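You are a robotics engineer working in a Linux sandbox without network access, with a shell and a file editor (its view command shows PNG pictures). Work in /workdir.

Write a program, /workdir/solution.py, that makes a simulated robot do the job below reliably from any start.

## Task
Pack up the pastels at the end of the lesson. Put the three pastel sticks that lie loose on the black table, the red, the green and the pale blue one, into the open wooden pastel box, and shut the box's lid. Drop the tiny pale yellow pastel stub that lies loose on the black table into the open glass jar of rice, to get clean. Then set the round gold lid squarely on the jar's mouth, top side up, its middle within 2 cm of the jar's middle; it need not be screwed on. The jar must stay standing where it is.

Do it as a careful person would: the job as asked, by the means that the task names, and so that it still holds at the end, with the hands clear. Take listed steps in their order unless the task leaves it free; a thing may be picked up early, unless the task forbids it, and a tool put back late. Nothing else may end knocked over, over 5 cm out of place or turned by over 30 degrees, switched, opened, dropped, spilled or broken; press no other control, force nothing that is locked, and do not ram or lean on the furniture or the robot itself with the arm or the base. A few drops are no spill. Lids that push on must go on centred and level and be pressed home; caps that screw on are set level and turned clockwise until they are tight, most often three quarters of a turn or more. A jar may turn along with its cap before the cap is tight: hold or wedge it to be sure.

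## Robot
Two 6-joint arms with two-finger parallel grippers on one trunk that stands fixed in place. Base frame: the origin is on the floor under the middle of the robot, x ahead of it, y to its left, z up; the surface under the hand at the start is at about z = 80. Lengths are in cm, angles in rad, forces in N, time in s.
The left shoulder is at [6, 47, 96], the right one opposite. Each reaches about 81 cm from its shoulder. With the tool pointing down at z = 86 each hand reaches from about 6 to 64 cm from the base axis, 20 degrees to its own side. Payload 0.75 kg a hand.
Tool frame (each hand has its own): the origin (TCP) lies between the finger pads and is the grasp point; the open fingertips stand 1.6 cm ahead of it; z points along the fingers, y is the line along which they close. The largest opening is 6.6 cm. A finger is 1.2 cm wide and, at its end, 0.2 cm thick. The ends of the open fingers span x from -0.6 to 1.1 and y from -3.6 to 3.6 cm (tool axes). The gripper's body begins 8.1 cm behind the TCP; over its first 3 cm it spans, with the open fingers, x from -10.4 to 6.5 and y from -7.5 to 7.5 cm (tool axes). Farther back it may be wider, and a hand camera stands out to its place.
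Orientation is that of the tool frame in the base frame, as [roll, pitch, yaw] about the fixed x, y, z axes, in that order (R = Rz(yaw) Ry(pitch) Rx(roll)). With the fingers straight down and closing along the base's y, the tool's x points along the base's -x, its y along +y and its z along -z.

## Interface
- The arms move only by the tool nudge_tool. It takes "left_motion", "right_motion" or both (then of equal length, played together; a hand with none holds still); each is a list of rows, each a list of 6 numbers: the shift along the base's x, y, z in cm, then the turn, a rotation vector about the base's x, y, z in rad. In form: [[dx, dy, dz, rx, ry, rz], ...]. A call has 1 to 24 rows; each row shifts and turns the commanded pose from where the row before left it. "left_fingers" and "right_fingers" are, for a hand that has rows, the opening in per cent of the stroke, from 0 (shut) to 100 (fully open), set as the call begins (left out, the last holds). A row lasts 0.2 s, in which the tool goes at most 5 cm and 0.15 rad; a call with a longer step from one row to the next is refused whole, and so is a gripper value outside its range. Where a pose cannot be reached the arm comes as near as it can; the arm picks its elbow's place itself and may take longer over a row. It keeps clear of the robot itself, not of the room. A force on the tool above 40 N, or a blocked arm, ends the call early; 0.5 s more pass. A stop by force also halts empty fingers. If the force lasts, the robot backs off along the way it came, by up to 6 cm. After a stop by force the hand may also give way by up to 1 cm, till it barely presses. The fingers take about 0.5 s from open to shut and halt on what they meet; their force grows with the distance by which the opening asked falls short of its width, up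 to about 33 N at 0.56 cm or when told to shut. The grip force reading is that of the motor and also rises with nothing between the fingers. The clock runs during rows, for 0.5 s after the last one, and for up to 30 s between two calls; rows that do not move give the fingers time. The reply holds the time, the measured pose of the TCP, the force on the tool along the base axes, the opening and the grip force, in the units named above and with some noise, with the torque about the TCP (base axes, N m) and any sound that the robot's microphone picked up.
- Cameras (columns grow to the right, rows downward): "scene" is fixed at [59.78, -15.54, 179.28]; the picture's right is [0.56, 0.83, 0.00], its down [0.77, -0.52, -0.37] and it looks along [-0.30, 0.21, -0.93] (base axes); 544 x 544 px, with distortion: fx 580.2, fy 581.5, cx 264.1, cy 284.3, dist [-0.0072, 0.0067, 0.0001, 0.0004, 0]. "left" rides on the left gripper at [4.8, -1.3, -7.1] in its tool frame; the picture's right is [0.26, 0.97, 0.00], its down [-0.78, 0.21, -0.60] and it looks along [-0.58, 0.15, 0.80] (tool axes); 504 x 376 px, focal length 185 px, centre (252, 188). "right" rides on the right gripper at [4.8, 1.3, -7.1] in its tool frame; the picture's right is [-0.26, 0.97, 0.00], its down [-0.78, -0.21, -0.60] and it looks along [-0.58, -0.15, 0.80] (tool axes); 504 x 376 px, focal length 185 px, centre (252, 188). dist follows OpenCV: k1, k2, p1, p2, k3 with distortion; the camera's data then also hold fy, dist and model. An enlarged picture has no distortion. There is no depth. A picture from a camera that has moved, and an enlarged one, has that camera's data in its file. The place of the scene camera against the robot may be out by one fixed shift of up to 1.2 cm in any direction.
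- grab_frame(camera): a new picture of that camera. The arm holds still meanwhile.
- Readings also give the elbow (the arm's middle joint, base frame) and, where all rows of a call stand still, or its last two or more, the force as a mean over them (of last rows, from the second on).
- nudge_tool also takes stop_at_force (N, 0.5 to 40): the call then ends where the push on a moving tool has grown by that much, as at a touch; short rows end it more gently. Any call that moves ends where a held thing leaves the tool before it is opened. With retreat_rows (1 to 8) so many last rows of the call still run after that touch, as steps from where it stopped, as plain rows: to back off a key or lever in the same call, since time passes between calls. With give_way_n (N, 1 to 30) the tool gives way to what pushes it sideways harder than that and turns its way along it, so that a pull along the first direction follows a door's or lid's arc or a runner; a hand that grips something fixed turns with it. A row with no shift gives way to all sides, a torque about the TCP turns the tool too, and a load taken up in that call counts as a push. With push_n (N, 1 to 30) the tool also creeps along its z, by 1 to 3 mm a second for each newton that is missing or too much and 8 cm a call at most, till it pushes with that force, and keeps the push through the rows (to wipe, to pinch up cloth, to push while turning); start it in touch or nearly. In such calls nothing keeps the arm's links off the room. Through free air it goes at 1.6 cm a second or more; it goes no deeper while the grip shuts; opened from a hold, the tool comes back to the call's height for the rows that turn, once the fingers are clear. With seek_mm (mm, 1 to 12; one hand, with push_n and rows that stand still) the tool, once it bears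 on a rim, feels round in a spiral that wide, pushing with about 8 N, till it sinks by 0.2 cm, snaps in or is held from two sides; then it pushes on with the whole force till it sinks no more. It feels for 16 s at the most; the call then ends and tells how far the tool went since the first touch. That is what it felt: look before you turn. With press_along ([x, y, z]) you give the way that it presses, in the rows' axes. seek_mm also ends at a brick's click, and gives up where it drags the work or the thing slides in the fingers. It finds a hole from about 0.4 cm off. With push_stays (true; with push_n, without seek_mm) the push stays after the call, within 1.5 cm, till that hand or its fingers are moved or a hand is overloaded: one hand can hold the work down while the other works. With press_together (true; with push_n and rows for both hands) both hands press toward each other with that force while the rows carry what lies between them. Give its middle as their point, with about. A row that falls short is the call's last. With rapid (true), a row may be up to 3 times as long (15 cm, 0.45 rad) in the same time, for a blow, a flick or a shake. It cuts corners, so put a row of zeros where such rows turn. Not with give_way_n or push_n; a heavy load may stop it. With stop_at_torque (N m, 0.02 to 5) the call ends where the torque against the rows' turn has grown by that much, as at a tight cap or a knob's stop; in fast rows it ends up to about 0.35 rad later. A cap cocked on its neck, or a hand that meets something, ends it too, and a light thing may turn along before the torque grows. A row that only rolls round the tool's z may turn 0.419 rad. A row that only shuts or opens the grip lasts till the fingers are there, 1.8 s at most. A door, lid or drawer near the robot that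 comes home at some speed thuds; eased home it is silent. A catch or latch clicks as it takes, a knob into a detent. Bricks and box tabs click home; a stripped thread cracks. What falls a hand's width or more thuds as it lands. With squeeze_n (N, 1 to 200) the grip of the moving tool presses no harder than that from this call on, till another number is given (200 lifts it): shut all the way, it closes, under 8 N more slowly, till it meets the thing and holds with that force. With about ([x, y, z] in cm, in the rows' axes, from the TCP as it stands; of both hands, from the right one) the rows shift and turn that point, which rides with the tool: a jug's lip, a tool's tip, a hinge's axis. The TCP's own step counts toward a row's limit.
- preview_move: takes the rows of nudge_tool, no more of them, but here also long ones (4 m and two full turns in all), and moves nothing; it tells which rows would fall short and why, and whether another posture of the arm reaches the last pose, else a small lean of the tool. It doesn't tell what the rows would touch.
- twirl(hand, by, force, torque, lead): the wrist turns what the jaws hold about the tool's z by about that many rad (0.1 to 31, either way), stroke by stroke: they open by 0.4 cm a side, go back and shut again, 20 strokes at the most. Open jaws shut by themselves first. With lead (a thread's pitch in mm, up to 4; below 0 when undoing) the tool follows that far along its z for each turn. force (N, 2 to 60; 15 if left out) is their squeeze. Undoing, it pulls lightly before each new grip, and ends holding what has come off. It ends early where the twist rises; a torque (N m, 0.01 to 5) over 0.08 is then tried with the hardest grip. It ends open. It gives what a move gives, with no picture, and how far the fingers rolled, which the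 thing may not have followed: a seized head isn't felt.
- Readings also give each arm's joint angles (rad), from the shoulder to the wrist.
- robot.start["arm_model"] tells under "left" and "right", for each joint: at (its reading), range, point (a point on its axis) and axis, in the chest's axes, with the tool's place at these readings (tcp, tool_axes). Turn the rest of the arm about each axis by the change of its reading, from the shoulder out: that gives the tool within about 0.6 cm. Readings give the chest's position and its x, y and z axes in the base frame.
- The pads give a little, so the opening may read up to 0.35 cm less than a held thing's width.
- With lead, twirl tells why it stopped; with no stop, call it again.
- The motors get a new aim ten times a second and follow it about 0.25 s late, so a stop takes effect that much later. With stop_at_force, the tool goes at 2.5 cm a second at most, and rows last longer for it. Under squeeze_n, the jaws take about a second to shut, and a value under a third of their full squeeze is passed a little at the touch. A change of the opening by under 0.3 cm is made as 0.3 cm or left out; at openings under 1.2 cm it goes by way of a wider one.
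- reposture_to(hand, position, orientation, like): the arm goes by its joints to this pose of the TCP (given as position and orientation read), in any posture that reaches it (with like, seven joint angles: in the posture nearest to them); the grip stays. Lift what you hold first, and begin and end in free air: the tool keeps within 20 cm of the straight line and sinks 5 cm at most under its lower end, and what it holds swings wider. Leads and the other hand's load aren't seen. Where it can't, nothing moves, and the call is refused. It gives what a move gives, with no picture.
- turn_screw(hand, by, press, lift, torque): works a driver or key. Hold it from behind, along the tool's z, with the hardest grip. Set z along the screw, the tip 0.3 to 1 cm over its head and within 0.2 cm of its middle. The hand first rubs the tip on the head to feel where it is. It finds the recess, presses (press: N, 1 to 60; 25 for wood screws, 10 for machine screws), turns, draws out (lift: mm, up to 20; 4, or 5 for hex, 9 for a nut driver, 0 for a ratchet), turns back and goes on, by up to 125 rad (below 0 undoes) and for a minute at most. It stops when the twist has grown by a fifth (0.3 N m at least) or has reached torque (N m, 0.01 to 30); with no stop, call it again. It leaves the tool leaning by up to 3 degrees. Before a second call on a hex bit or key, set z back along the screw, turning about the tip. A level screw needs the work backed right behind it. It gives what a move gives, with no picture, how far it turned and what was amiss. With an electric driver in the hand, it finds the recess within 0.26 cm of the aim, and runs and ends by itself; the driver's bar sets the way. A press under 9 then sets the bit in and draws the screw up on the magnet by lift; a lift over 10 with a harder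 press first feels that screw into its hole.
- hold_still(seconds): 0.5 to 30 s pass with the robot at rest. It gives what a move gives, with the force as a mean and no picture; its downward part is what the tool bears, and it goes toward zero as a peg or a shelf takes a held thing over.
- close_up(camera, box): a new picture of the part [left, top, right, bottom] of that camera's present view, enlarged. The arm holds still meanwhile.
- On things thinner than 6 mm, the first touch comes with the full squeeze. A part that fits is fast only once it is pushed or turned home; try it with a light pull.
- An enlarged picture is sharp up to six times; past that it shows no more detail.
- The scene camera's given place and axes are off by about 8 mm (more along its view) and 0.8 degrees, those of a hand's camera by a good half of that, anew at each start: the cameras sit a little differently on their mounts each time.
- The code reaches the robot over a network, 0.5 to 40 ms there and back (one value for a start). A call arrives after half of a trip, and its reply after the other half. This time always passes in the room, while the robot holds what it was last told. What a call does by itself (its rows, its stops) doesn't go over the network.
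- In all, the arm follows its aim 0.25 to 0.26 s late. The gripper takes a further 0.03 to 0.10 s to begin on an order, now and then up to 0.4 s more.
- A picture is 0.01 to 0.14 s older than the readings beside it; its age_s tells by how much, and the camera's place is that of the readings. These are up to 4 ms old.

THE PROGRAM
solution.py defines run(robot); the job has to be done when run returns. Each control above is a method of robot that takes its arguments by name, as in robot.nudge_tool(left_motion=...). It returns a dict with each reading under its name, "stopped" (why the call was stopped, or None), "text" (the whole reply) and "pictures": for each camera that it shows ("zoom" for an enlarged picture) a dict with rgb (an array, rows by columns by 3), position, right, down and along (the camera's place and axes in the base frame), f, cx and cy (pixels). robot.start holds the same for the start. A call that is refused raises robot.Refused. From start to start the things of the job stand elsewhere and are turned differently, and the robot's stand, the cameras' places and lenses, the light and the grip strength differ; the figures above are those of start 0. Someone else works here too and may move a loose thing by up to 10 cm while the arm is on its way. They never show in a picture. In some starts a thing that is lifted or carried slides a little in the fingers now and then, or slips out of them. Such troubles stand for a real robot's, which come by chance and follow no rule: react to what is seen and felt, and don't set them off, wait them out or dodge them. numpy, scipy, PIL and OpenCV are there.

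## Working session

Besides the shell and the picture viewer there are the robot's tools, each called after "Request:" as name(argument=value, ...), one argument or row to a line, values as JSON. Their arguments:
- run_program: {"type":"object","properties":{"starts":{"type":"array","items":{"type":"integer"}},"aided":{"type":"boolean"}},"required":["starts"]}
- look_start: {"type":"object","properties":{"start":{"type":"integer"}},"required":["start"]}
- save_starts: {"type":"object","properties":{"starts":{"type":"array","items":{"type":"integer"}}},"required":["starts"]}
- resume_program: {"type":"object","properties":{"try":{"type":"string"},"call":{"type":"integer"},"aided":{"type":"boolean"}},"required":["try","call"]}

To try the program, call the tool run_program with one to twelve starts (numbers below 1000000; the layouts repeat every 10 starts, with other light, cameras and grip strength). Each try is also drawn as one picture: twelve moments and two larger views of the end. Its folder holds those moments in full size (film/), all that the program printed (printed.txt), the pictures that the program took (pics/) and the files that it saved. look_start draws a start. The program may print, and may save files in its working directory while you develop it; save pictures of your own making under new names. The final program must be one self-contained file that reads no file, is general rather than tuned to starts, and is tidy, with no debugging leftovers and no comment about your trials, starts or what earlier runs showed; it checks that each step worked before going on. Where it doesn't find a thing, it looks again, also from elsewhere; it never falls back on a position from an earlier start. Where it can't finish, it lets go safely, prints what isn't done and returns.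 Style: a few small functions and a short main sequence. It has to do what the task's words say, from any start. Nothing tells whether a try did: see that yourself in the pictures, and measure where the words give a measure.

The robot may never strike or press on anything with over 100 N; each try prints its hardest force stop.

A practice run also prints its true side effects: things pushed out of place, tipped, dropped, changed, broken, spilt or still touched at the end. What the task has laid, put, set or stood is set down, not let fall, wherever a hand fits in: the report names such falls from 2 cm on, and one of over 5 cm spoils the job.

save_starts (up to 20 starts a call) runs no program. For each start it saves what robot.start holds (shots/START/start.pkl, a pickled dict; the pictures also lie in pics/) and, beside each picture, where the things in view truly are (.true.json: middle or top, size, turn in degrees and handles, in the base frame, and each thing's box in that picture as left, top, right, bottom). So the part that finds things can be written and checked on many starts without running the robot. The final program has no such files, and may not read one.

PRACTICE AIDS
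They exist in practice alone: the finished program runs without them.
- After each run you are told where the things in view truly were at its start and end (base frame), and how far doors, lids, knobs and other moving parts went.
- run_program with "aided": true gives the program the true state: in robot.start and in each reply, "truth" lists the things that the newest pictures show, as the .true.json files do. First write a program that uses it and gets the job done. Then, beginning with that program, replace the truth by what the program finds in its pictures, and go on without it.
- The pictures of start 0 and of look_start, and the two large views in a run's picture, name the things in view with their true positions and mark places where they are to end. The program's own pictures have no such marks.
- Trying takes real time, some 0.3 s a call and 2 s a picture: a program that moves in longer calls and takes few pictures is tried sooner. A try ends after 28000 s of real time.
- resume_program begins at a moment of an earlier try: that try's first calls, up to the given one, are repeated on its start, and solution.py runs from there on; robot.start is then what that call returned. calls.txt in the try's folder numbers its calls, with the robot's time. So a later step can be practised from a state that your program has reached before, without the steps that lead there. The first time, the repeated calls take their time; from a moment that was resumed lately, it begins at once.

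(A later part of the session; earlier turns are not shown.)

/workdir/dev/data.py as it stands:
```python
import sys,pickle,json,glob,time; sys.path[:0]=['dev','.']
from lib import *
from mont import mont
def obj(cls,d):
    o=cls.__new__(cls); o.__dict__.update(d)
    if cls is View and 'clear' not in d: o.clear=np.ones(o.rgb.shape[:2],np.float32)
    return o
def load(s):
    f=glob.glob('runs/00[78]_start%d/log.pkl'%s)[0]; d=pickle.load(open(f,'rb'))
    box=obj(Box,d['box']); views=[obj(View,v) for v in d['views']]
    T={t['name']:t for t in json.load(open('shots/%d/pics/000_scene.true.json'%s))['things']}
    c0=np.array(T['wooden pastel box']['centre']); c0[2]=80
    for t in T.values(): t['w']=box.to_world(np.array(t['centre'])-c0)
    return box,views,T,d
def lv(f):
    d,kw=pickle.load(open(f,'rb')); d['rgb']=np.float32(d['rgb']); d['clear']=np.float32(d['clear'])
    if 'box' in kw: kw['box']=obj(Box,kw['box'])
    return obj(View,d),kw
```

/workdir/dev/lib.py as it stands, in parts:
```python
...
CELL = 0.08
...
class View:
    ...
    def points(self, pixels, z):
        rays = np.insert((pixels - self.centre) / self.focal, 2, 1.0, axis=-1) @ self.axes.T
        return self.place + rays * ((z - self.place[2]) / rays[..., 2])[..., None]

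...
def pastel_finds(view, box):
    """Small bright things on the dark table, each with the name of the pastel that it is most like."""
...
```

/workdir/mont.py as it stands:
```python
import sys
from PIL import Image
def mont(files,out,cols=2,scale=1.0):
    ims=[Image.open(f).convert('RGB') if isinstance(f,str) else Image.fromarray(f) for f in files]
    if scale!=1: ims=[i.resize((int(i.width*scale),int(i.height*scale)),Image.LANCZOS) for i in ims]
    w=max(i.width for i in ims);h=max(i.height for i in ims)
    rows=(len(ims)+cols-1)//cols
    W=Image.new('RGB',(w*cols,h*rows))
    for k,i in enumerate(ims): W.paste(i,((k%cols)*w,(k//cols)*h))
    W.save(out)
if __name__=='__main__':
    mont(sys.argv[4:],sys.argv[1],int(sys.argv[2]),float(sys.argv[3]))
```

```bash
cd /workdir; cat > dev/t38.py <<'E'
from data import *
fs=sorted(glob.glob('runs/021_start3103/v*_gripped.pkl'))[2:3]+sorted(glob.glob('runs/021_start3103/v*_held.pkl'))[2:3]+sorted(glob.glob('runs/021_start3103/v*_slot.pkl'))[2:3]+sorted(glob.glob('runs/021_start2111/v*_bluestick.pkl'))[:2]+sorted(glob.glob('runs/021_start2111/v*_slot.pkl'))[2:3]
ims=[np.uint8(lv(f)[0].rgb) for f in fs]
cv2.imwrite('pics/m.png',np.vstack([np.hstack(ims[i:i+3]) for i in range(0,len(ims),3)])[...,::-1])
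E
python3 dev/t38.py
```

```text
(no output)
```

View /workdir/pics/m.png

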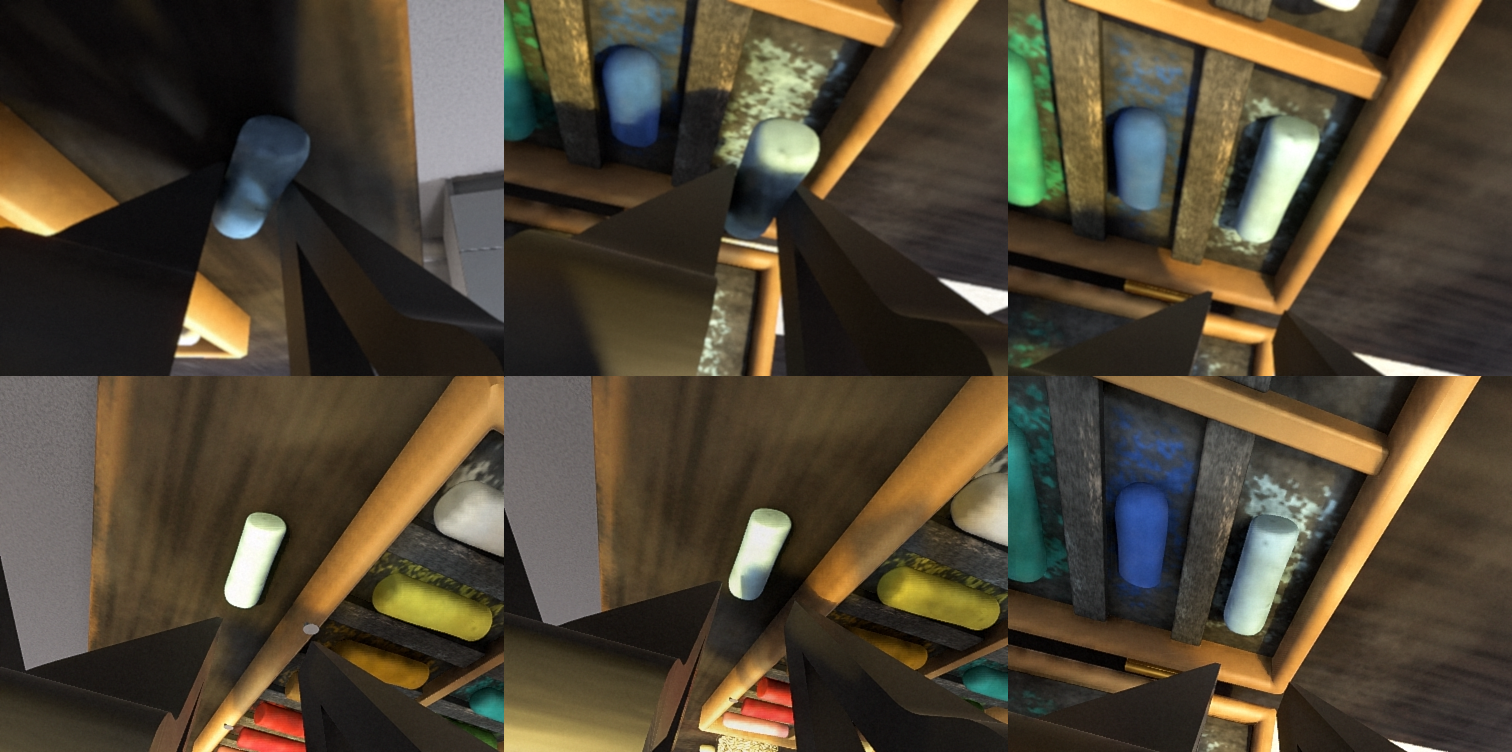

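```bash
cd /workdir; cat > dev/t39.py <<'E'
from data import *
import lib
orig=lib.likest_pastel
def lp(view,points,tint):
    r=orig(view,points,tint); print('    ',r[0],round(r[1].doubt,1),r[1].centre,'tint',tint,'area',round(len(points)*CELL**2,1),np.sqrt(12*np.linalg.eigvalsh(np.cov(points[:,:2].T)))); return r
lib.likest_pastel=lp
for f in sorted(glob.glob('runs/021_start2111/v*_bluestick.pkl'))[:2]+sorted(glob.glob('runs/023_start2444/v*_greenstick.pkl')):
    v,kw=lv(f); print(f,kw['expected'][1])
    for n,x in pastel_finds(v,kw['box']): print('   ->',n,round(x.doubt,1))
E
python3 dev/t39.py
```

```text
runs/021_start2111/v036_bluestick.pkl [28.56  6.31 80.68]
     blue stick 2.3 [28.56  6.18 80.68] tint [-0.02 -0.08] area 6.2 [1.38 4.4 ]
   -> blue stick 2.3
     blue stick 2.4 [28.57  6.17 80.68] tint [-0.02 -0.08] area 5.9 [1.33 4.35]
   -> blue stick 2.9
     blue stick 3.0 [28.57  6.17 80.68] tint [-0.02 -0.08] area 5.4 [1.26 4.24]
   -> blue stick 4.9
runs/021_start2111/v039_bluestick.pkl [28.56  6.18 80.68]
     stub 12.2 [28.03 11.31 80.68] tint [ 0.18 -0.38] area 1.7 [0.94 1.73]
   -> stub 225.4
runs/023_start2444/v024_greenstick.pkl [48.88 17.44 80.68]
     green stick 2.1 [48.9  17.52 80.68] tint [-0.31 -0.83] area 8.1 [1.38 5.75]
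   -> green stick 2.3
     green stick 2.9 [48.9  17.52 80.68] tint [-0.31 -0.83] area 7.6 [1.32 5.66]
   -> green stick 3.5
     green stick 4.7 [48.94 17.54 80.68] tint [-0.31 -0.84] area 6.9 [1.22 5.51]
   -> green stick 6.7
runs/023_start2444/v027_greenstick.pkl [48.9  17.52 80.68]
     green stick 1.5 [49.03 17.53 80.68] tint [-0.35 -0.71] area 8.5 [1.39 6.02]
   -> green stick 6.3
     green stick 2.1 [49.03 17.53 80.68] tint [-0.36 -0.72] area 8.0 [1.32 5.97]
   -> green stick 7.0
     green stick 4.3 [49.04 17.57 80.68] tint [-0.36 -0.72] area 6.6 [1.17 5.83]
   -> green stick 9.7
```

```bash
cd /workdir; ls; cat build.sh; wc -l src/*.py dev/log.py; cat dev/log.py
```

```text
all.txt
build.sh
buildf.sh
dev
mont.py
pics
runs
shots
solution.py
src
src_v1
src_v2
src_v3
start0
#!/bin/bash
# usage: build.sh [dev main file]  -> solution.py (with logging) and dev/lib.py
cd /workdir
cat src/a_head.py dev/log.py $(ls src/[b-y]_*.py) > dev/lib.py
if [ -n "$1" ]; then cat dev/lib.py $1 > solution.py; else cat dev/lib.py src/z_main.py > solution.py; fi
python3 -c "import ast;ast.parse(open('solution.py').read())" && wc -l solution.py
   53 src/a_head.py
   79 src/b_view.py
   95 src/c_box.py
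  124 src/d_map.py
  336 src/e_arm.py
   36 src/f_scene.py
  181 src/g_find.py
  247 src/h_job.py
  217 src/i_steps.py
   32 src/z_main.py
   33 dev/log.py
 1433 total
import pickle
np.set_printoptions(precision=2, suppress=True, linewidth=170)
_lf=open('log.txt' if __name__!='lib' else '/dev/null','w')
def log(*a):
    print(*[round(float(x),2) if isinstance(x,(float,np.floating)) else x for x in a], file=_lf, flush=True)


_n=[0]; _truth=[None]
def dump(tag, view, **kw):
    if __name__=='lib': return
    d=dict(view.__dict__); d['rgb']=np.uint8(view.rgb); d['clear']=np.uint8(view.clear); _n[0]+=1; kw['truth']=_truth[0]
    pickle.dump((d,kw),open('v%03d_%s.pkl'%(_n[0],tag.replace(' ','')),'wb'))


_notes=[]; _last={}
def note(arm, rows, options):
    r=arm.reply
    for t in r.get('truth') or []:
        if t['name'] in ('wooden pastel box','rice jar'):
            c=np.array(t['centre']); old=_last.setdefault(t['name'],c)
            if abs(c-old).max()>0.05: log('   MOVED',t['name'],c-old,'t',r['time']); _last[t['name']]=c
    _notes.append((arm.side, np.array(rows), options, {k:v for k,v in r.items() if k!='pictures'}))
    pickle.dump(_notes,open('notes.pkl','wb'))


def truth_gap():
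    t = _truth[0] and _truth[0][0]
    if not t: return ''
    t = {x['name']: x for x in t}
    if 'jar lid' not in t or 'rice jar' not in t: return ''
    return 'TRUE', np.array(t['jar lid']['centre']) - t['rice jar']['centre'] - [0, 0, 6.4 - 0.75], t['jar lid'].get('tilt')
```

```bash
cd /workdir; cat src/a_head.py src/b_view.py src/c_box.py
```

```text
"""Pack up the pastels: sticks into their box, box shut, stub into the rice, lid on the jar.

The scene camera maps the table. Each hand learns where it truly is by matching its own
pictures to that map, so all places below are in the map's frame (cm).
"""
import contextlib
import copy
import itertools
from collections import namedtuple

import cv2
import numpy as np
from scipy.linalg import block_diag
from scipy.optimize import least_squares
from scipy.spatial.transform import Rotation

TABLE = 80.0
UP = np.array([0.0, 0.0, 1.0])
CELL = 0.08

BOX_HALF = np.array([8.5, 13.5])
BOX_HEIGHT, BOX_WALL, BOX_FLOOR = 2.2, 0.7, 0.8
BAR_HALF, BAR_HEIGHT = 0.27, 1.6
RIB_HALF, RIB_HEIGHT = 0.6, 1.25
SLOT_PITCH, SLOT_ROW = 3.657, 4.0
HINGE = np.array([8.7, 0.0, BOX_HEIGHT])
COVER_LENGTH, COVER_THICKNESS = 17.2, 1.6
PASTEL_RADIUS = 0.68
JAR_RADIUS, JAR_HEIGHT, RICE_HEIGHT = 3.6, 12.8, 2.5
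BAND_HEIGHT, NECK = 11.35, [(2.7, 0), (3.05, 0), (3.55, -1.6), (2.75, 1.48)]
LID_RADIUS, LID_HEIGHT, LID_SEAT, LID_TOP = 3.05, 1.5, 0.85, [(2.96, 0.12)]


class Trouble(Exception):
    """A step did not work out."""


def turn(axis, degrees):
    return Rotation.from_euler(axis, degrees, degrees=True).as_matrix()


def rotation_between(start, end):
    return Rotation.from_matrix(end @ start.T).as_rotvec()


def lattice(*axes):
    return np.stack(np.meshgrid(*axes, indexing="ij"), -1)


def at_height(point, z):
    return np.array([point[0], point[1], z])


# ---------------------------------------------------------------- pictures

class View:
    """A picture and the place and axes of the camera that took it."""

    def __init__(self, picture, place=None, axes=None):
        self.rgb = np.asarray(picture["rgb"], np.float32)
        self.focal = np.array([picture["f"], picture.get("fy", picture["f"])])
        self.centre = np.array([picture["cx"], picture["cy"]])
        given = np.transpose([picture["right"], picture["down"], picture["along"]])
        self.place = np.array(picture["position"], float) if place is None else place
        self.axes = Rotation.from_matrix(given).as_matrix() if axes is None else axes
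        self.clear = np.ones(self.rgb.shape[:2], np.float32)

    def moved(self, place, axes):
        other = copy.copy(self)
        other.place, other.axes = place, axes
        return other

    def pixels(self, points):
        local = (points - self.place) @ self.axes
        return local[..., :2] / np.maximum(local[..., 2:], 1e-3) * self.focal + self.centre

    def points(self, pixels, z):
        rays = np.insert((pixels - self.centre) / self.focal, 2, 1.0, axis=-1) @ self.axes.T
        return self.place + rays * ((z - self.place[2]) / rays[..., 2])[..., None]

    def ground(self, z, cell=CELL):
        """A level grid over what the middle of the picture shows."""
        middle = self.points(np.array(self.rgb.shape[1::-1]) / 2, z)
        return patch(middle, min(24, 250 * np.linalg.norm(middle - self.place) / self.focal[0] * 1.5), cell)

    def sample(self, points, image=None):
        """The picture's values at a 2-D array of points, and which of them are in clear view."""
        pixels = np.clip(self.pixels(points) - 0.5, -9, 9999).astype(np.float32)
        seen = cv2.remap(self.clear, pixels, None, cv2.INTER_LINEAR) > 0.99
        image = self.rgb if image is None else image
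        return cv2.remap(image, pixels, None, cv2.INTER_LINEAR), seen


def patch(centre, half, cell):
    """A level square grid of points around centre."""
    steps = np.arange(-half, half, cell)
    return np.insert(lattice(steps, steps), 2, 0.0, axis=-1) + centre


def blur(image, sigma):
    return cv2.GaussianBlur(image, (0, 0), sigma)


def edge_support(view, curves, sigma, signed):
    """For each candidate (a set of curves), how well its curves lie on edges, from 0 to 1.

    If signed, only edges count that are brighter to the left of the curve.
    """
    smooth = blur(np.log(view.rgb + 10), sigma) * sigma / 8
    flat = curves.reshape(len(curves), -1, 3)
    (gx, seen), (gy, _) = (view.sample(flat, cv2.Sobel(smooth, -1, *d)) for d in ((1, 0), (0, 1)))
    way = np.gradient(view.pixels(curves), axis=2).reshape(len(curves), -1, 2)
    way /= np.linalg.norm(way, axis=-1, keepdims=True) + 1e-9
    across = gx * way[..., 1:] - gy * way[..., :1]
    across = np.linalg.norm(np.maximum(across, 0) if signed else across, axis=-1)
    along = np.linalg.norm(gx * way[..., :1] + gy * way[..., 1:], axis=-1)
    strength = across / (across + 0.06)
    support = strength * across ** 2 / (across ** 2 + 4 * along ** 2 + 1e-5)
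    return (support * seen).sum(1) / np.maximum(seen.sum(1), 0.6 * seen.shape[1])


def fit_edges(views, outline, guess, span, steps, signed=False, coarse=2.5):
    """Search, coarse to fine, for the parameters that lay outline(parameters) on edges."""
    best, span = np.array(guess, float), np.array(span, float)
    for sigma in np.geomspace(coarse, 1, 4):
        tries = best + span * lattice(*[np.linspace(-1, 1, steps)] * len(best)).reshape(-1, len(best))
        curves = outline(tries)
        support = np.mean([edge_support(view, curves, sigma, signed) for view in views], axis=0)
        best, span, steps = tries[support.argmax()], span * 2.6 / (steps - 1), 7
    return best, support.max()


# ---------------------------------------------------------------- the box

class Box:
    """The pastel box: its x runs from the front wall to the hinge, its origin is on the table."""

    def __init__(self, x, y, yaw):
        self.origin, self.yaw, self.axes = np.array([x, y, TABLE]), yaw, turn("z", yaw)
        self.opening, self.empty = 104.0, []

    def to_world(self, local):
        return self.origin + np.asarray(local) @ self.axes.T

    def to_local(self, points):
        return (points - self.origin) @ self.axes

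    def slot_floor(self, slot):
        return self.to_world([slot[0] * SLOT_ROW, slot[1] * SLOT_PITCH, BOX_FLOOR])

    def cover_point(self, opening, reach, side, out):
        """The point that far from the hinge, to the left, and out from the cover's inner side."""
        return self.to_world(HINGE + np.asarray([-reach, side, out]).T @ turn("y", opening).T)

    def relief(self, points):
        """Height of the surface at these places, and where that height is well known."""
        x, y = np.moveaxis(self.to_local(points)[..., :2], -1, 0)
        inside = (abs(x) < BOX_HALF[0]) & (abs(y) < BOX_HALF[1])
        under_cover = (x > BOX_HALF[0]) & (x < BOX_HALF[0] + 12) & (abs(y) < BOX_HALF[1] + 5)
        if self.opening < 60:
            return TABLE + inside * (BOX_HEIGHT + COVER_THICKNESS), ~inside & ~under_cover
        wall = (abs(x) > BOX_HALF[0] - BOX_WALL) | (abs(y) > BOX_HALF[1] - BOX_WALL)
        column, row = np.round(y / SLOT_PITCH), np.sign(x)
        rib = (abs(y - column * SLOT_PITCH) > SLOT_PITCH / 2 - RIB_HALF) & (abs(y) < 3 * SLOT_PITCH)
        empty = np.zeros_like(inside)
        for slot in self.empty:
            empty |= (row == slot[0]) & (column == slot[1])
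        height = np.select([~inside, wall, abs(x) < BAR_HALF, rib, empty],
                           [0, BOX_HEIGHT, BAR_HEIGHT, RIB_HEIGHT, BOX_FLOOR], BOX_FLOOR + PASTEL_RADIUS)
        return TABLE + height, ~under_cover


def rough_box(view):
    """Find the bright frame and middle bar of the box in a view of the whole table."""
    cell = 0.25
    ground = patch([42.0, 0.0, TABLE + BOX_HEIGHT], 50, cell)
    red = view.sample(ground)[0][..., 0]
    ridges = cv2.morphologyEx(np.log(red + 20), cv2.MORPH_TOPHAT, np.ones((9, 9)))
    ridges = blur(np.clip(ridges, 0, 0.7), 1.0)
    x, y = BOX_HALF - BOX_WALL / 2
    bars = [[(a, -y), (a, y)] for a in (-x, 0, x)] + [[(-x, b), (x, b)] for b in (-y, y)]
    best = (0, None)
    for yaw in np.arange(-45, 45, 1.5):
        score = 1.0
        for ends in np.array(bars) @ turn("z", yaw)[:2, :2].T / cell + 70:
            line = cv2.line(np.zeros((141, 141), np.float32), *np.int32(ends[:, ::-1].round()), 1)
            score = score * cv2.filter2D(ridges, -1, line / line.sum())
        if score.max() > best[0]:
            best = (score.max(), Box(*ground.reshape(-1, 3)[score.argmax(), :2], yaw))
    return best[1]


def box_outline(box, camera):
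    """The edges, in the box's axes, that have its bright wood to their left."""
    eye, inner, lines = box.to_local(camera), BOX_HALF - BOX_WALL, []

    def add(axis, at, facing, foot, top, start, end):
        in_sight = (eye[axis] - at) * facing > 0
        line = np.zeros((7, 3)) + [0, 0, foot if in_sight else top]
        line[:, axis], line[:, 1 - axis] = at, np.linspace(start, end, 7)
        lines.append(line[::int(facing * (-1) ** axis * np.sign(end - start))])

    add(0, -BOX_HALF[0], -1, 0, BOX_HEIGHT, -12, 12)
    for s in (-1, 1):
        add(0, s * inner[0], -s, BOX_FLOOR, BOX_HEIGHT, -12, 12)
        add(0, s * BAR_HALF, s, BOX_FLOOR, BAR_HEIGHT, -12, 12)
        add(1, s * BOX_HALF[1], s, 0, BOX_HEIGHT, -7.5, 7.5)
        add(1, s * inner[1], -s, BOX_FLOOR, BOX_HEIGHT, -7, 7)
        for row, k in itertools.product((-1, 1), range(-3, 3)):
            add(1, (k + 0.5) * SLOT_PITCH + s * RIB_HALF, s, RIB_HEIGHT, RIB_HEIGHT, row * 1.2, row * 6.8)
    return np.array(lines)


def fit_box(view, rough):
    """The box's exact place in an enlarged view, how large it shows, and the fit's quality."""
    edges = box_outline(rough, view.place)

    def outline(tries):
        axes = Rotation.from_euler("z", tries[:, 2], degrees=True).as_matrix()
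        turned = np.einsum("nij,cpj->ncpi", axes * tries[:, 3, None, None], edges)
        return turned + np.insert(tries[:, :2], 2, TABLE, axis=1)[:, None, None]

    (x, y, yaw, scale), support = fit_edges([view], outline, [*rough.origin[:2], rough.yaw, 1],
                                            [0.7, 0.7, 1.6, 0.036], 9, signed=True)
    return Box(x, y, yaw), scale, support
```

```bash
cd /workdir; cat src/d_map.py src/e_arm.py
```

```text
# ---------------------------------------------------------------- the map

def texture(view, ground, usable):
    """Fine pattern of the surface at the ground points, free of lighting, and where it is seen."""
    grey, seen = view.sample(ground, blur(np.log(view.rgb.mean(2) + 12), 0.6))
    weight = np.float32(seen & usable)

    def mean(image, sigma):
        return blur(image * weight, sigma) / (blur(weight, sigma) + 1e-4)

    pattern = mean(grey, 1) - mean(grey, 7)
    return pattern / np.sqrt(mean(pattern ** 2, 7) + 1e-4) * weight, weight


def surface(box, camera, flat):
    """Lift a level grid onto the table and the box; also tell which points the camera can see."""
    ground = flat.copy()
    ground[..., 2], usable = box.relief(flat)
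    slope = (camera - ground) / (camera[2] - ground[..., 2:])
    for rise in (0.25, 0.6, 1.2, 2.1):
        usable &= box.relief(ground + rise * slope)[0] < ground[..., 2] + rise
    return ground, usable


def shifted(view, step):
    """The view with its camera moved by step[:3] and turned by step[3:]."""
    return view.moved(view.place + step[:3], Rotation.from_rotvec(step[3:]).as_matrix() @ view.axes)


class Map:
    """The pattern of the table's grain and of the box, against which a hand camera is placed."""

    def __init__(self, box, views):
        self.box = box
        self.corner = box.origin - [45, 70, 0]
        self.pattern = np.zeros((int(80 / CELL), int(140 / CELL)), np.float32)
        self.count = np.zeros_like(self.pattern)
        for view in views:
            window, flat = self.window(view.points(np.array(view.rgb.shape[:2]) / 2, TABLE), 26)
            pattern, weight = texture(view, *surface(box, view.place, flat))
            self.pattern[window] += pattern
            self.count[window] += weight
        self.pattern /= np.maximum(self.count, 1)

    def window(self, centre, half):
        low, high = (np.clip(np.int32((centre + s * half - self.corner)[:2] / CELL), 0, self.pattern.shape)
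                     for s in (-1, 1))
        cells = lattice(np.arange(low[0], high[0]), np.arange(low[1], high[1]))
        return np.s_[low[0]:high[0], low[1]:high[1]], self.corner + np.insert(cells * CELL, 2, 0, axis=-1)

    def overlay(self, view):
        """Ground points near the camera, their pattern in the view and on the map, and their weight."""
        window, flat = self.window(view.place + 6 * view.axes[:, 2], 15)
        ground, usable = surface(self.box, view.place, flat)
        steep = np.linalg.norm(ground - view.place, axis=-1) < 2.6 * (view.place[2] - TABLE)
        pattern, weight = texture(view, ground, usable & steep)
        return ground, pattern, self.pattern[window], weight * (self.count[window] > 0)

    def match_blocks(self, view, reach, doubt):
        """Move the camera by matching blocks of the pattern, each within reach of its place."""
        ground, pattern, known, weight = self.overlay(view)
        size, reach, points, targets = 44, int(reach / CELL), [], []
        known = np.pad(known, reach)
        for i, j in itertools.product(*(range(0, n - size, size // 2) for n in pattern.shape)):
            block = np.s_[i:i + size, j:j + size]
            if weight[block].mean() > 0.5:
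                around = known[i:i + size + 2 * reach, j:j + size + 2 * reach]
                _, score, _, where = cv2.minMaxLoc(cv2.matchTemplate(around, pattern[block], cv2.TM_CCOEFF_NORMED))
                if score > 0.45:
                    points.append(np.average(ground[block].reshape(-1, 3), 0, weight[block].ravel()))
                    targets.append(points[-1][:2] + (np.array(where[::-1]) - reach) * CELL)
        if len(points) < 6:
            return view
        points, targets = np.array(points), np.array(targets)
        pixels = view.pixels(points)

        def misfit(step):
            off = shifted(view, step).points(pixels, points[:, 2])[:, :2] - targets
            return np.r_[off.ravel(), 0.15 * step / doubt]

        step = np.r_[np.median(targets - points[:, :2], 0), 0, 0, 0, 0]
        for tolerance in (0.5, 0.15):
            step = least_squares(misfit, step, loss="cauchy", f_scale=tolerance).x
        return shifted(view, step)

    def align(self, view, sigma, prior, doubt):
        """One least-squares step that lays the view's pattern on the map; also how well they agree."""
        ground, pattern, known, weight = self.overlay(view)
        pattern, known = blur(pattern * weight, sigma), blur(known * weight, sigma)
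        agreement = 2 * blur(pattern * known, 12) / (blur(pattern ** 2 + known ** 2, 12) + 1e-4)
        use = cv2.erode(weight, np.ones((3, 3))) > 0
        slope = np.stack(np.gradient((pattern + known) / 2, CELL), -1)[use]
        rays = ground[use] - view.place
        slope = np.c_[slope, -(slope * rays[:, :2]).sum(1) / rays[:, 2]]
        jacobian = np.c_[slope, np.cross(rays, slope)]
        weighted = jacobian.T * np.clip(agreement[use], 0, 1) ** 3 / 100
        back = np.r_[prior.place - view.place, rotation_between(view.axes, prior.axes)]
        step = np.linalg.solve(weighted @ jacobian + np.diag(doubt ** -2),
                               weighted @ (pattern - known)[use] + back / doubt ** 2)
        return shifted(view, step), (agreement[use] > 0.6).sum() * CELL ** 2

    def shows_box(self, view):
        """Whether a placed view shows the box's pattern where the map has it."""
        ground, pattern, known, weight = self.overlay(view)
        pattern, known = (blur(image * weight, 1)[ground[..., 2] > TABLE] for image in (pattern, known))
        log('   box agreement', 2 * (pattern * known).sum() / ((pattern ** 2 + known ** 2).sum() + 1e-6))
        return 2 * (pattern * known).sum() >= 0.3 * (pattern ** 2 + known ** 2).sum()

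    def place(self, view, first):
        """The view moved to where its camera truly is, or None."""
        prior, best = view, (50, None)
        for wide in (True,) if first else (False, True):
            view, doubt = prior, np.repeat([3.0, 0.08] if first else [0.5, 0.01], 3)
            for reach in (4.8, 1.2) if wide else (1.6,):
                view = self.match_blocks(view, reach, doubt)
            for sigma in (2.5, 1.5, 1.0, 1.0, 1.0):
                view, area = self.align(view, sigma, prior, doubt)
            view.dbg = area
            best = max(best, (area, view), key=lambda option: option[0])
            if area > 80:
                break
        return best[1]


# ---------------------------------------------------------------- the arms

SIDES = {"left": 1, "right": -1}
TIP = np.array([0.35, 0.0, 1.57])
FULL_OPENING = 6.6
JOINTS = [0, 1, 3, 4, 5, 6]
FRICTION = np.array([2.0, 5.2, 3.3, 2.0, 2.0, 2.0]) / 1000
FRICTION_BY_LEVER = np.array([0, 0.28, 0.2, 0, 0, 0]) / 1000
SAG_BY_LEVER = np.array([0, 0.49, 0, 0, 0, 0]) / 1000
FOLD = np.array([0, -0.25, 0.5, 0, -0.25, 0])
ERROR_SPREAD = np.array([2.0, 2.0, 0.5, 0.015, 0.01, 0.02, 0.02, 0.03, 0.03, 0.03])

Pose = namedtuple("Pose", "tip axes")


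def facing(yaw, pitch=0.0):
    """Tool axes with the hand camera behind the fingers, which lean forward by pitch."""
    return turn("z", yaw) @ turn("y", -pitch) @ np.diag([-1.0, 1.0, -1.0])


def raised(pose, height):
    return Pose(pose.tip + height * UP, pose.axes)


def finger_edges(opening):
    """The straight edges of both fingers, from the point between their tips, in tool axes."""
    back, across = np.linspace(0.15, 3.8, 10), np.linspace(-0.4, 0.4, 10)
    inner = opening / 2 + 0.03 + 0.095 * back
    one = np.array([np.c_[0.5 + 0.2 * back, inner, -back],
                    np.c_[-0.5 - 0.345 * back, inner, -back],
                    np.c_[0.5 + 0.2 * back, inner + 0.145 + 0.34 * back, -back],
                    np.c_[across, 0 * across + opening / 2 + 0.03, 0 * across]])
    return np.concatenate([one, one * [1, -1, 1]])


def solid(*spans, step=2.2):
    """Points that fill a block, given by its span along each axis."""
    return lattice(*[np.linspace(a, b, int((b - a) / step) + 2) for a, b in spans]).reshape(-1, 3)


def finger_points(opening):
    """Points on the outside of both fingers, from the point between their tips, in tool axes."""
    across, side, back = solid((0, 1), (-1, 1), (0, 5), step=0.5).T
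    return np.c_[0.5 + 0.2 * back - across * (1 + 0.545 * back), side * (opening / 2 + 0.17 + 0.435 * back), -back]


def hand_points(opening):
    """Points on the hand above its fingertips, from the point between the tips, in tool axes."""
    side = opening / 2 + 2.3
    blocks = [((-3.3, 2.4), (-side, side), (-8.7, -5.0)), ((-2.6, 2.0), (-7.5, 7.5), (-11.4, -8.7)),
              ((-4.2, 3.0), (-3.5, 3.5), (-25.0, -9.7)), ((-11.6, -4.2), (-2.6, 2.6), (-15.0, -10.8)),
              ((2.0, 6.2), (-2.5, 2.5), (-10.7, -8.6))]
    return np.concatenate([solid(*spans) for spans in blocks])


class Arm:
    """One arm, moved by the true pose of the point between its fingertips."""

    def __init__(self, robot, side):
        self.robot, self.side, self.reply = robot, side, robot.start
        self.model = robot.start["arm_model"][side]
        self.chest = np.array(robot.start["chest position"])
        self.limits = np.array(self.model["range"])[JOINTS]
        self.drag = np.zeros(6)
        self.error_turn, self.error_shift = np.eye(3), np.zeros(3)
        camera, read = View(robot.start["pictures"][side]), self.pose()
        self.mount = camera.moved((camera.place - read.tip) @ read.axes, read.axes.T @ camera.axes)
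        self.looks, self.load, self.finger_views, self.rest = [], [], [], read

    def reading(self, name):
        return self.reply[f"{self.side}_{name}"]

    def opening(self):
        return self.reading("grip_width")

    def pose(self):
        axes = Rotation.from_euler("xyz", self.reading("orientation")).as_matrix()
        return self.true_pose(self.reading("position") + axes @ TIP, axes)

    def true_pose(self, tip, axes):
        return Pose(tip + self.error_shift, self.error_turn @ axes)

    def forward(self, joints):
        """Tool point and axes as the readings would give them, and their rates by the joints."""
        axes, origin, lines = np.eye(3), self.chest, []
        for angle, i in zip(joints, JOINTS):
            axis, point = np.array(self.model["axis"][i]), np.array(self.model["point"][i])
            lines.append((axes @ axis, origin + axes @ point))
            bend = cv2.Rodrigues(axis * (angle - self.model["at"][i]))[0]
            origin, axes = origin + axes @ (point - bend @ point), axes @ bend
        point, (ways, pivots) = origin + axes @ self.model["tcp"], np.swapaxes(lines, 0, 1)
        return point, axes @ np.transpose(self.model["tool_axes"]), np.c_[np.cross(ways, point - pivots), ways].T

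    def pose_at(self, joints):
        point, axes, _ = self.forward(joints)
        return self.true_pose(point + axes @ TIP, axes)

    def solve(self, pose, joints=None):
        """Joint angles for a pose, near the given ones or else with the elbow up; None if out of reach."""
        axes = self.error_turn.T @ pose.axes
        point, fresh = pose.tip - self.error_shift - axes @ TIP, joints is None
        if fresh:
            waist = np.arctan2(*(point - self.chest - self.model["point"][0])[1::-1]) * self.model["axis"][0][2]
            heading = np.arctan2(-axes[1, 0], -axes[0, 0]) * self.model["axis"][0][2]
            joints = np.array([waist, 0.3, 1.5, 0, 1.2, waist - heading])
        for _ in range(30):
            at, at_axes, rates = self.forward(joints)
            miss = np.r_[point - at, cv2.Rodrigues(axes @ at_axes.T)[0].ravel()]
            if abs(miss).max() < 1e-4:
                if fresh:
                    joints[5] = (joints[5] + np.pi) % (2 * np.pi) - np.pi
                return joints if self.margins(joints).min() > 0.03 and min(joints[[2, 4]]) > 0.08 else None
            step = np.linalg.lstsq(rates, miss, rcond=None)[0]
            joints = joints + step * min(1, 0.4 / abs(step).max())
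        return None

    def margins(self, joints):
        return np.minimum(joints - self.limits[:, 0], self.limits[:, 1] - joints)

    def strain(self, pose):
        """How awkward a pose is: zero with all joints far from their limits and from straight."""
        joints = self.solve(pose)
        if joints is None:
            return np.inf
        short = np.r_[(1.1 - joints[2]) / 0.18, (0.6 - joints[4]) / 0.14, (0.35 - self.margins(joints)) / 0.08]
        return (np.maximum(short, 0) ** 2).sum() + 0.1 * joints[5] ** 2

    def joints(self):
        read = np.array(self.reading("joint angles"))[JOINTS]
        exact = self.solve(self.pose(), read)
        return read if exact is None else exact

    def send(self, rows, **options):
        self.reply = self.robot.nudge_tool(**{f"{self.side}_motion": rows}, **options)
        if 'ound' in self.reply['text'] or self.reply['stopped']: log('   TEXT', self.reply['time'], self.reply['stopped'], self.pose().tip, [l for l in self.reply['text'].splitlines() if 'ound' in l])
        note(self, rows, options)
        return self.reply["stopped"]

    def slack(self, joints):
        """How far each joint sags from its aim under the arm's weight, and how far friction holds it back."""
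        _, axes, rates = self.forward(joints)
        lever = rates[2] + np.cross(rates[3:].T, -12 * axes[:, 2])[:, 2]
        return SAG_BY_LEVER * lever, FRICTION + FRICTION_BY_LEVER * abs(lever)

    def follow(self, path):
        """Go through these joint angles, leading each joint by its sag and its friction."""
        last, aims = self.joints(), []
        for joints in [last] + path:
            sag, friction = self.slack(joints)
            self.drag = np.where(abs(joints - last) > 0.0012, np.sign(joints - last), self.drag)
            aims.append(joints + sag + self.drag * friction)
            last = joints
        poses, rows = [self.forward(aim)[:2] for aim in aims], []
        for (p, a), (q, b) in zip(poses, poses[1:]):
            row = np.r_[q - p, rotation_between(a, b)]
            parts = int(max(np.linalg.norm(row[:3]) / 4.9, np.linalg.norm(row[3:]) / 0.145)) + 1
            rows += [(row / parts).tolist()] * parts
        for first in range(0, len(rows), 24):
            stopped = self.send(rows[first:first + 24]) or (self.load and self.opening() < 1 and "it holds nothing")
            if stopped:
                self.drag = np.zeros(6)
                raise Trouble(f"the {self.side} arm was stopped: {stopped}")
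        self.drag = np.clip((aims[-1] - sag - self.joints()) / friction, -1, 1)

    def line(self, start, joints, goal, step):
        """Joint angles along the straight line between two poses; None if out of reach."""
        spin, path = rotation_between(start.axes, goal.axes), []
        count = int(max(np.linalg.norm(goal.tip - start.tip) / step, np.linalg.norm(spin) / 0.1)) + 1
        for f in np.arange(1, count + 1) / count:
            axes = Rotation.from_rotvec(f * spin).as_matrix() @ start.axes
            joints = self.solve(Pose(start.tip + f * (goal.tip - start.tip), axes), joints)
            if joints is None:
                return None
            path.append(joints)
        return path

    def move(self, goal, step=1.5, within=None, tries=6):
        """Go straight to a pose; with within, correct until the tips are that near. Returns the miss."""
        for _ in range(tries):
            path = self.line(self.pose(), self.joints(), goal, step)
            if path is None:
                raise Trouble(f"the {self.side} arm cannot reach {goal.tip.round(1)}")
            self.follow(path)
            miss = self.pose().tip - goal.tip
            log('   move', goal.tip, 'err', miss, np.degrees(rotation_between(goal.axes, self.pose().axes)), self.reading('wrist_force'))
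            if within is None or np.linalg.norm(miss * [1, 1, 0.5]) < within:
                break
        return miss

    def lower(self, goal):
        """Go down to a pose in short steps, but only till something bears the hand; the height that is left."""
        pressed = 0
        for _ in range(12):
            left = self.pose().tip[2] - goal.tip[2]
            if left < 0.1 or pressed > 0.55:
                break
            stride = min(left, 0.5)
            short = self.move(raised(goal, left - stride))[2]
            pressed = pressed + short if short > 0.4 * stride else 0
        log('   lower left', left, 'pressed', pressed)
        return left

    def route(self, goal, height, fold):
        """Joint angles that go up to a height, across with the elbow folded by so much, and down to the goal."""
        start, joints, end = self.pose(), self.joints(), self.solve(goal)
        if end is None:
            return None
        up = self.line(start, joints, raised(start, max(0, height - start.tip[2])), 2.5)
        down = self.line(goal, end, raised(goal, max(0, height - goal.tip[2])), 2.5)
        if up is None or down is None:
            return None
        count = int(np.max(abs(down[-1] - up[-1]) / [0.05, 0.06, 0.07, 0.12, 0.12, 0.14]) + 10 * fold) + 1
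        across = [up[-1] + f * (down[-1] - up[-1]) + fold * FOLD * np.sin(np.pi * f) for f in np.arange(1, count) / count]
        return up + across + down[::-1] + [end] if all(self.margins(q).min() > 0.03 for q in across) else None

    def travel(self, goal, obstacles):
        """Go to a pose in free air by the lowest route that keeps clear of the obstacles."""
        body = np.concatenate([hand_points(self.opening()), finger_points(self.opening())] + self.load)
        best = (0.3, None)
        for height, fold in itertools.product(TABLE + np.arange(4.5, 30, 1.5), (0, 1)):
            path = self.route(goal, height, fold)
            if path is not None:
                gaps = [clearance(self.pose_at(joints), body, obstacles) for joints in path]
                gap = min(gaps) - min(0, gaps[0] - 2, gaps[-1] - 2)
                best = max(best, (gap, path), key=lambda option: option[0])
                if gap > 1.8:
                    break
        if best[1] is None:
            raise Trouble(f"the {self.side} arm has no clear way to {goal.tip.round(1)}")
        log('  travel', self.side, 't', self.reply['time'], goal.tip, 'height', height, 'fold', fold, 'gap', best[0], 'rows', len(best[1]))
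        self.follow(best[1])
        log('   arrived', self.pose().tip - goal.tip)
        self.expect()
        self.move(goal)

    def grip(self, opening, force=12):
        options = {f"{self.side}_fingers": min(100, 100 * opening / FULL_OPENING), "squeeze_n": force}
        self.send([[0] * 6] * (6 if opening == 0 else 2), **options)
        log('   grip', self.side, opening, '->', self.opening(), self.reading('finger_force'))

    def view(self, box=None):
        """A picture, enlarged to box if given, with the fingers and their load masked out."""
        view, pose = View(take_picture(self.robot, self.side, box), self.mount.place, self.mount.axes), self.pose()
        half = self.opening() / 2
        parts = [np.array([(x, s * (half + y), z) for z, xs, ys in ((0.1, (-0.7, 0.7), (-0.15, 0.35)),
                                                                   (-6, (-3.3, 2.2), (0.3, 3.0)))
                           for x in xs for y in ys]) for s in (-1, 1)]
        for part in parts + self.load:
            cv2.fillConvexPoly(view.clear, cv2.convexHull(np.int32(view.pixels(part))), 0)
        return view.moved(pose.tip + pose.axes @ view.place, pose.axes @ view.axes)

    def close_up(self, centre, half):
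        """An enlarged view of what lies within half of centre."""
        pose = self.pose()
        return self.view(zoom_box(self.mount, (centre - pose.tip) @ pose.axes, half))

    def finger_view(self):
        return View(take_picture(self.robot, self.side, [132, 100, 372, 279]), self.mount.place, self.mount.axes)

    def calibrate(self):
        """Find how the camera sits on the hand from views of the fully open fingers."""
        edges, views = finger_edges(self.opening()), self.finger_views + [self.finger_view()]
        offset, support = fit_edges(views, lambda tries: edges + tries[:, None, None], [0, 0, 0], [1.7] * 3, 31)
        log('calibrate', self.side, offset, support)
        if support < 0.2:
            raise Trouble(f"the {self.side} camera does not show its fingers")
        self.mount.place, self.finger_views = self.mount.place - offset, []

    def error_rates(self):
        """How the hand's error here follows from the map's shift and turn and the joints' offsets."""
        point, axes, rates = self.forward(self.joints())
        rates[:3] += np.cross(rates[3:].T, axes @ TIP).T
        return np.c_[np.eye(6, 3), np.r_[np.cross(UP, point), UP], rates]

    def expect(self):
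        """Set the hand's error to what the earlier looks suggest for this posture."""
        rows, errors = [np.diag(1 / ERROR_SPREAD)], [0 * ERROR_SPREAD]
        for joints, rates, error, height in self.looks:
            noise = np.repeat([0.08, 0.004], 3) * (1 + np.linalg.norm(joints - self.joints())) * (height / 12) ** 1.5
            rows.append(rates / noise[:, None])
            errors.append(error / noise)
        error = self.error_rates() @ np.linalg.lstsq(np.vstack(rows), np.concatenate(errors), rcond=None)[0]
        self.error_shift, self.error_turn = error[:3], Rotation.from_rotvec(error[3:]).as_matrix()

    def look(self, chart):
        """Take a picture and learn from it where the hand truly is; returns the placed view."""
        self.expect()
        prior = self.view()
        dump('look', prior, side=self.side, box=chart.box.__dict__)
        self.dbg = (self.error_shift, self.error_turn)
        view = chart.place(prior, not self.looks)
        if view is None:
            raise Trouble(f"the {self.side} camera's picture does not match the table")
        pose, axes = self.pose(), view.axes @ self.mount.axes.T
        self.error_turn = axes @ pose.axes.T @ self.error_turn
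        self.error_shift = self.error_shift + view.place - axes @ self.mount.place - pose.tip
        error = np.r_[self.error_shift, rotation_between(np.eye(3), self.error_turn)]
        self.looks.append((self.joints(), self.error_rates(), error, view.place[2] - TABLE))
        log('  look', self.side, self.pose().tip, 'shift', self.error_shift, 'turn', np.degrees(error[3:]), 'new', self.error_shift - self.dbg[0], np.degrees(rotation_between(self.dbg[1], self.error_turn)), 'area', round(view.dbg))
        return view


def take_picture(robot, camera, box=None):
    reply = robot.grab_frame(camera=camera) if box is None else robot.close_up(camera=camera, box=box)
    _truth[0] = (reply.get('truth'), reply.get('time'))  # dbg
    return reply["pictures"][camera if box is None else "zoom"]


def zoom_box(view, centre, half):
    """The part of a view that shows what lies within half of centre."""
    size = np.array(view.rgb.shape[1::-1])
    half = size / size.min() * min(size.min() / 2, half * view.focal[0] / ((centre - view.place) @ view.axes[:, 2]))
    middle = np.clip(view.pixels(centre), half, size - half)
    return np.int32(np.r_[middle - half, middle + half].round()).tolist()


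def clearance(pose, points, obstacles):
    """The least distance from these points of the hand to any obstacle."""
    world = pose.tip + points @ pose.axes.T
    return min(distance(world).min() for distance in obstacles)


def beyond(excess):
    """Signed distance to a solid, from how far a point lies outside it along each of its axes."""
    return np.linalg.norm(np.maximum(excess, 0), axis=-1) + np.minimum(excess.max(-1), 0)


def block(centre, axes, half):
    return lambda points: beyond(abs((points - centre) @ axes) - half)


def post(centre, radius, height):
    return lambda points: beyond(np.c_[np.linalg.norm(points[:, :2] - centre[:2], axis=1) - radius,
                                       points[:, 2] - TABLE - height])
```

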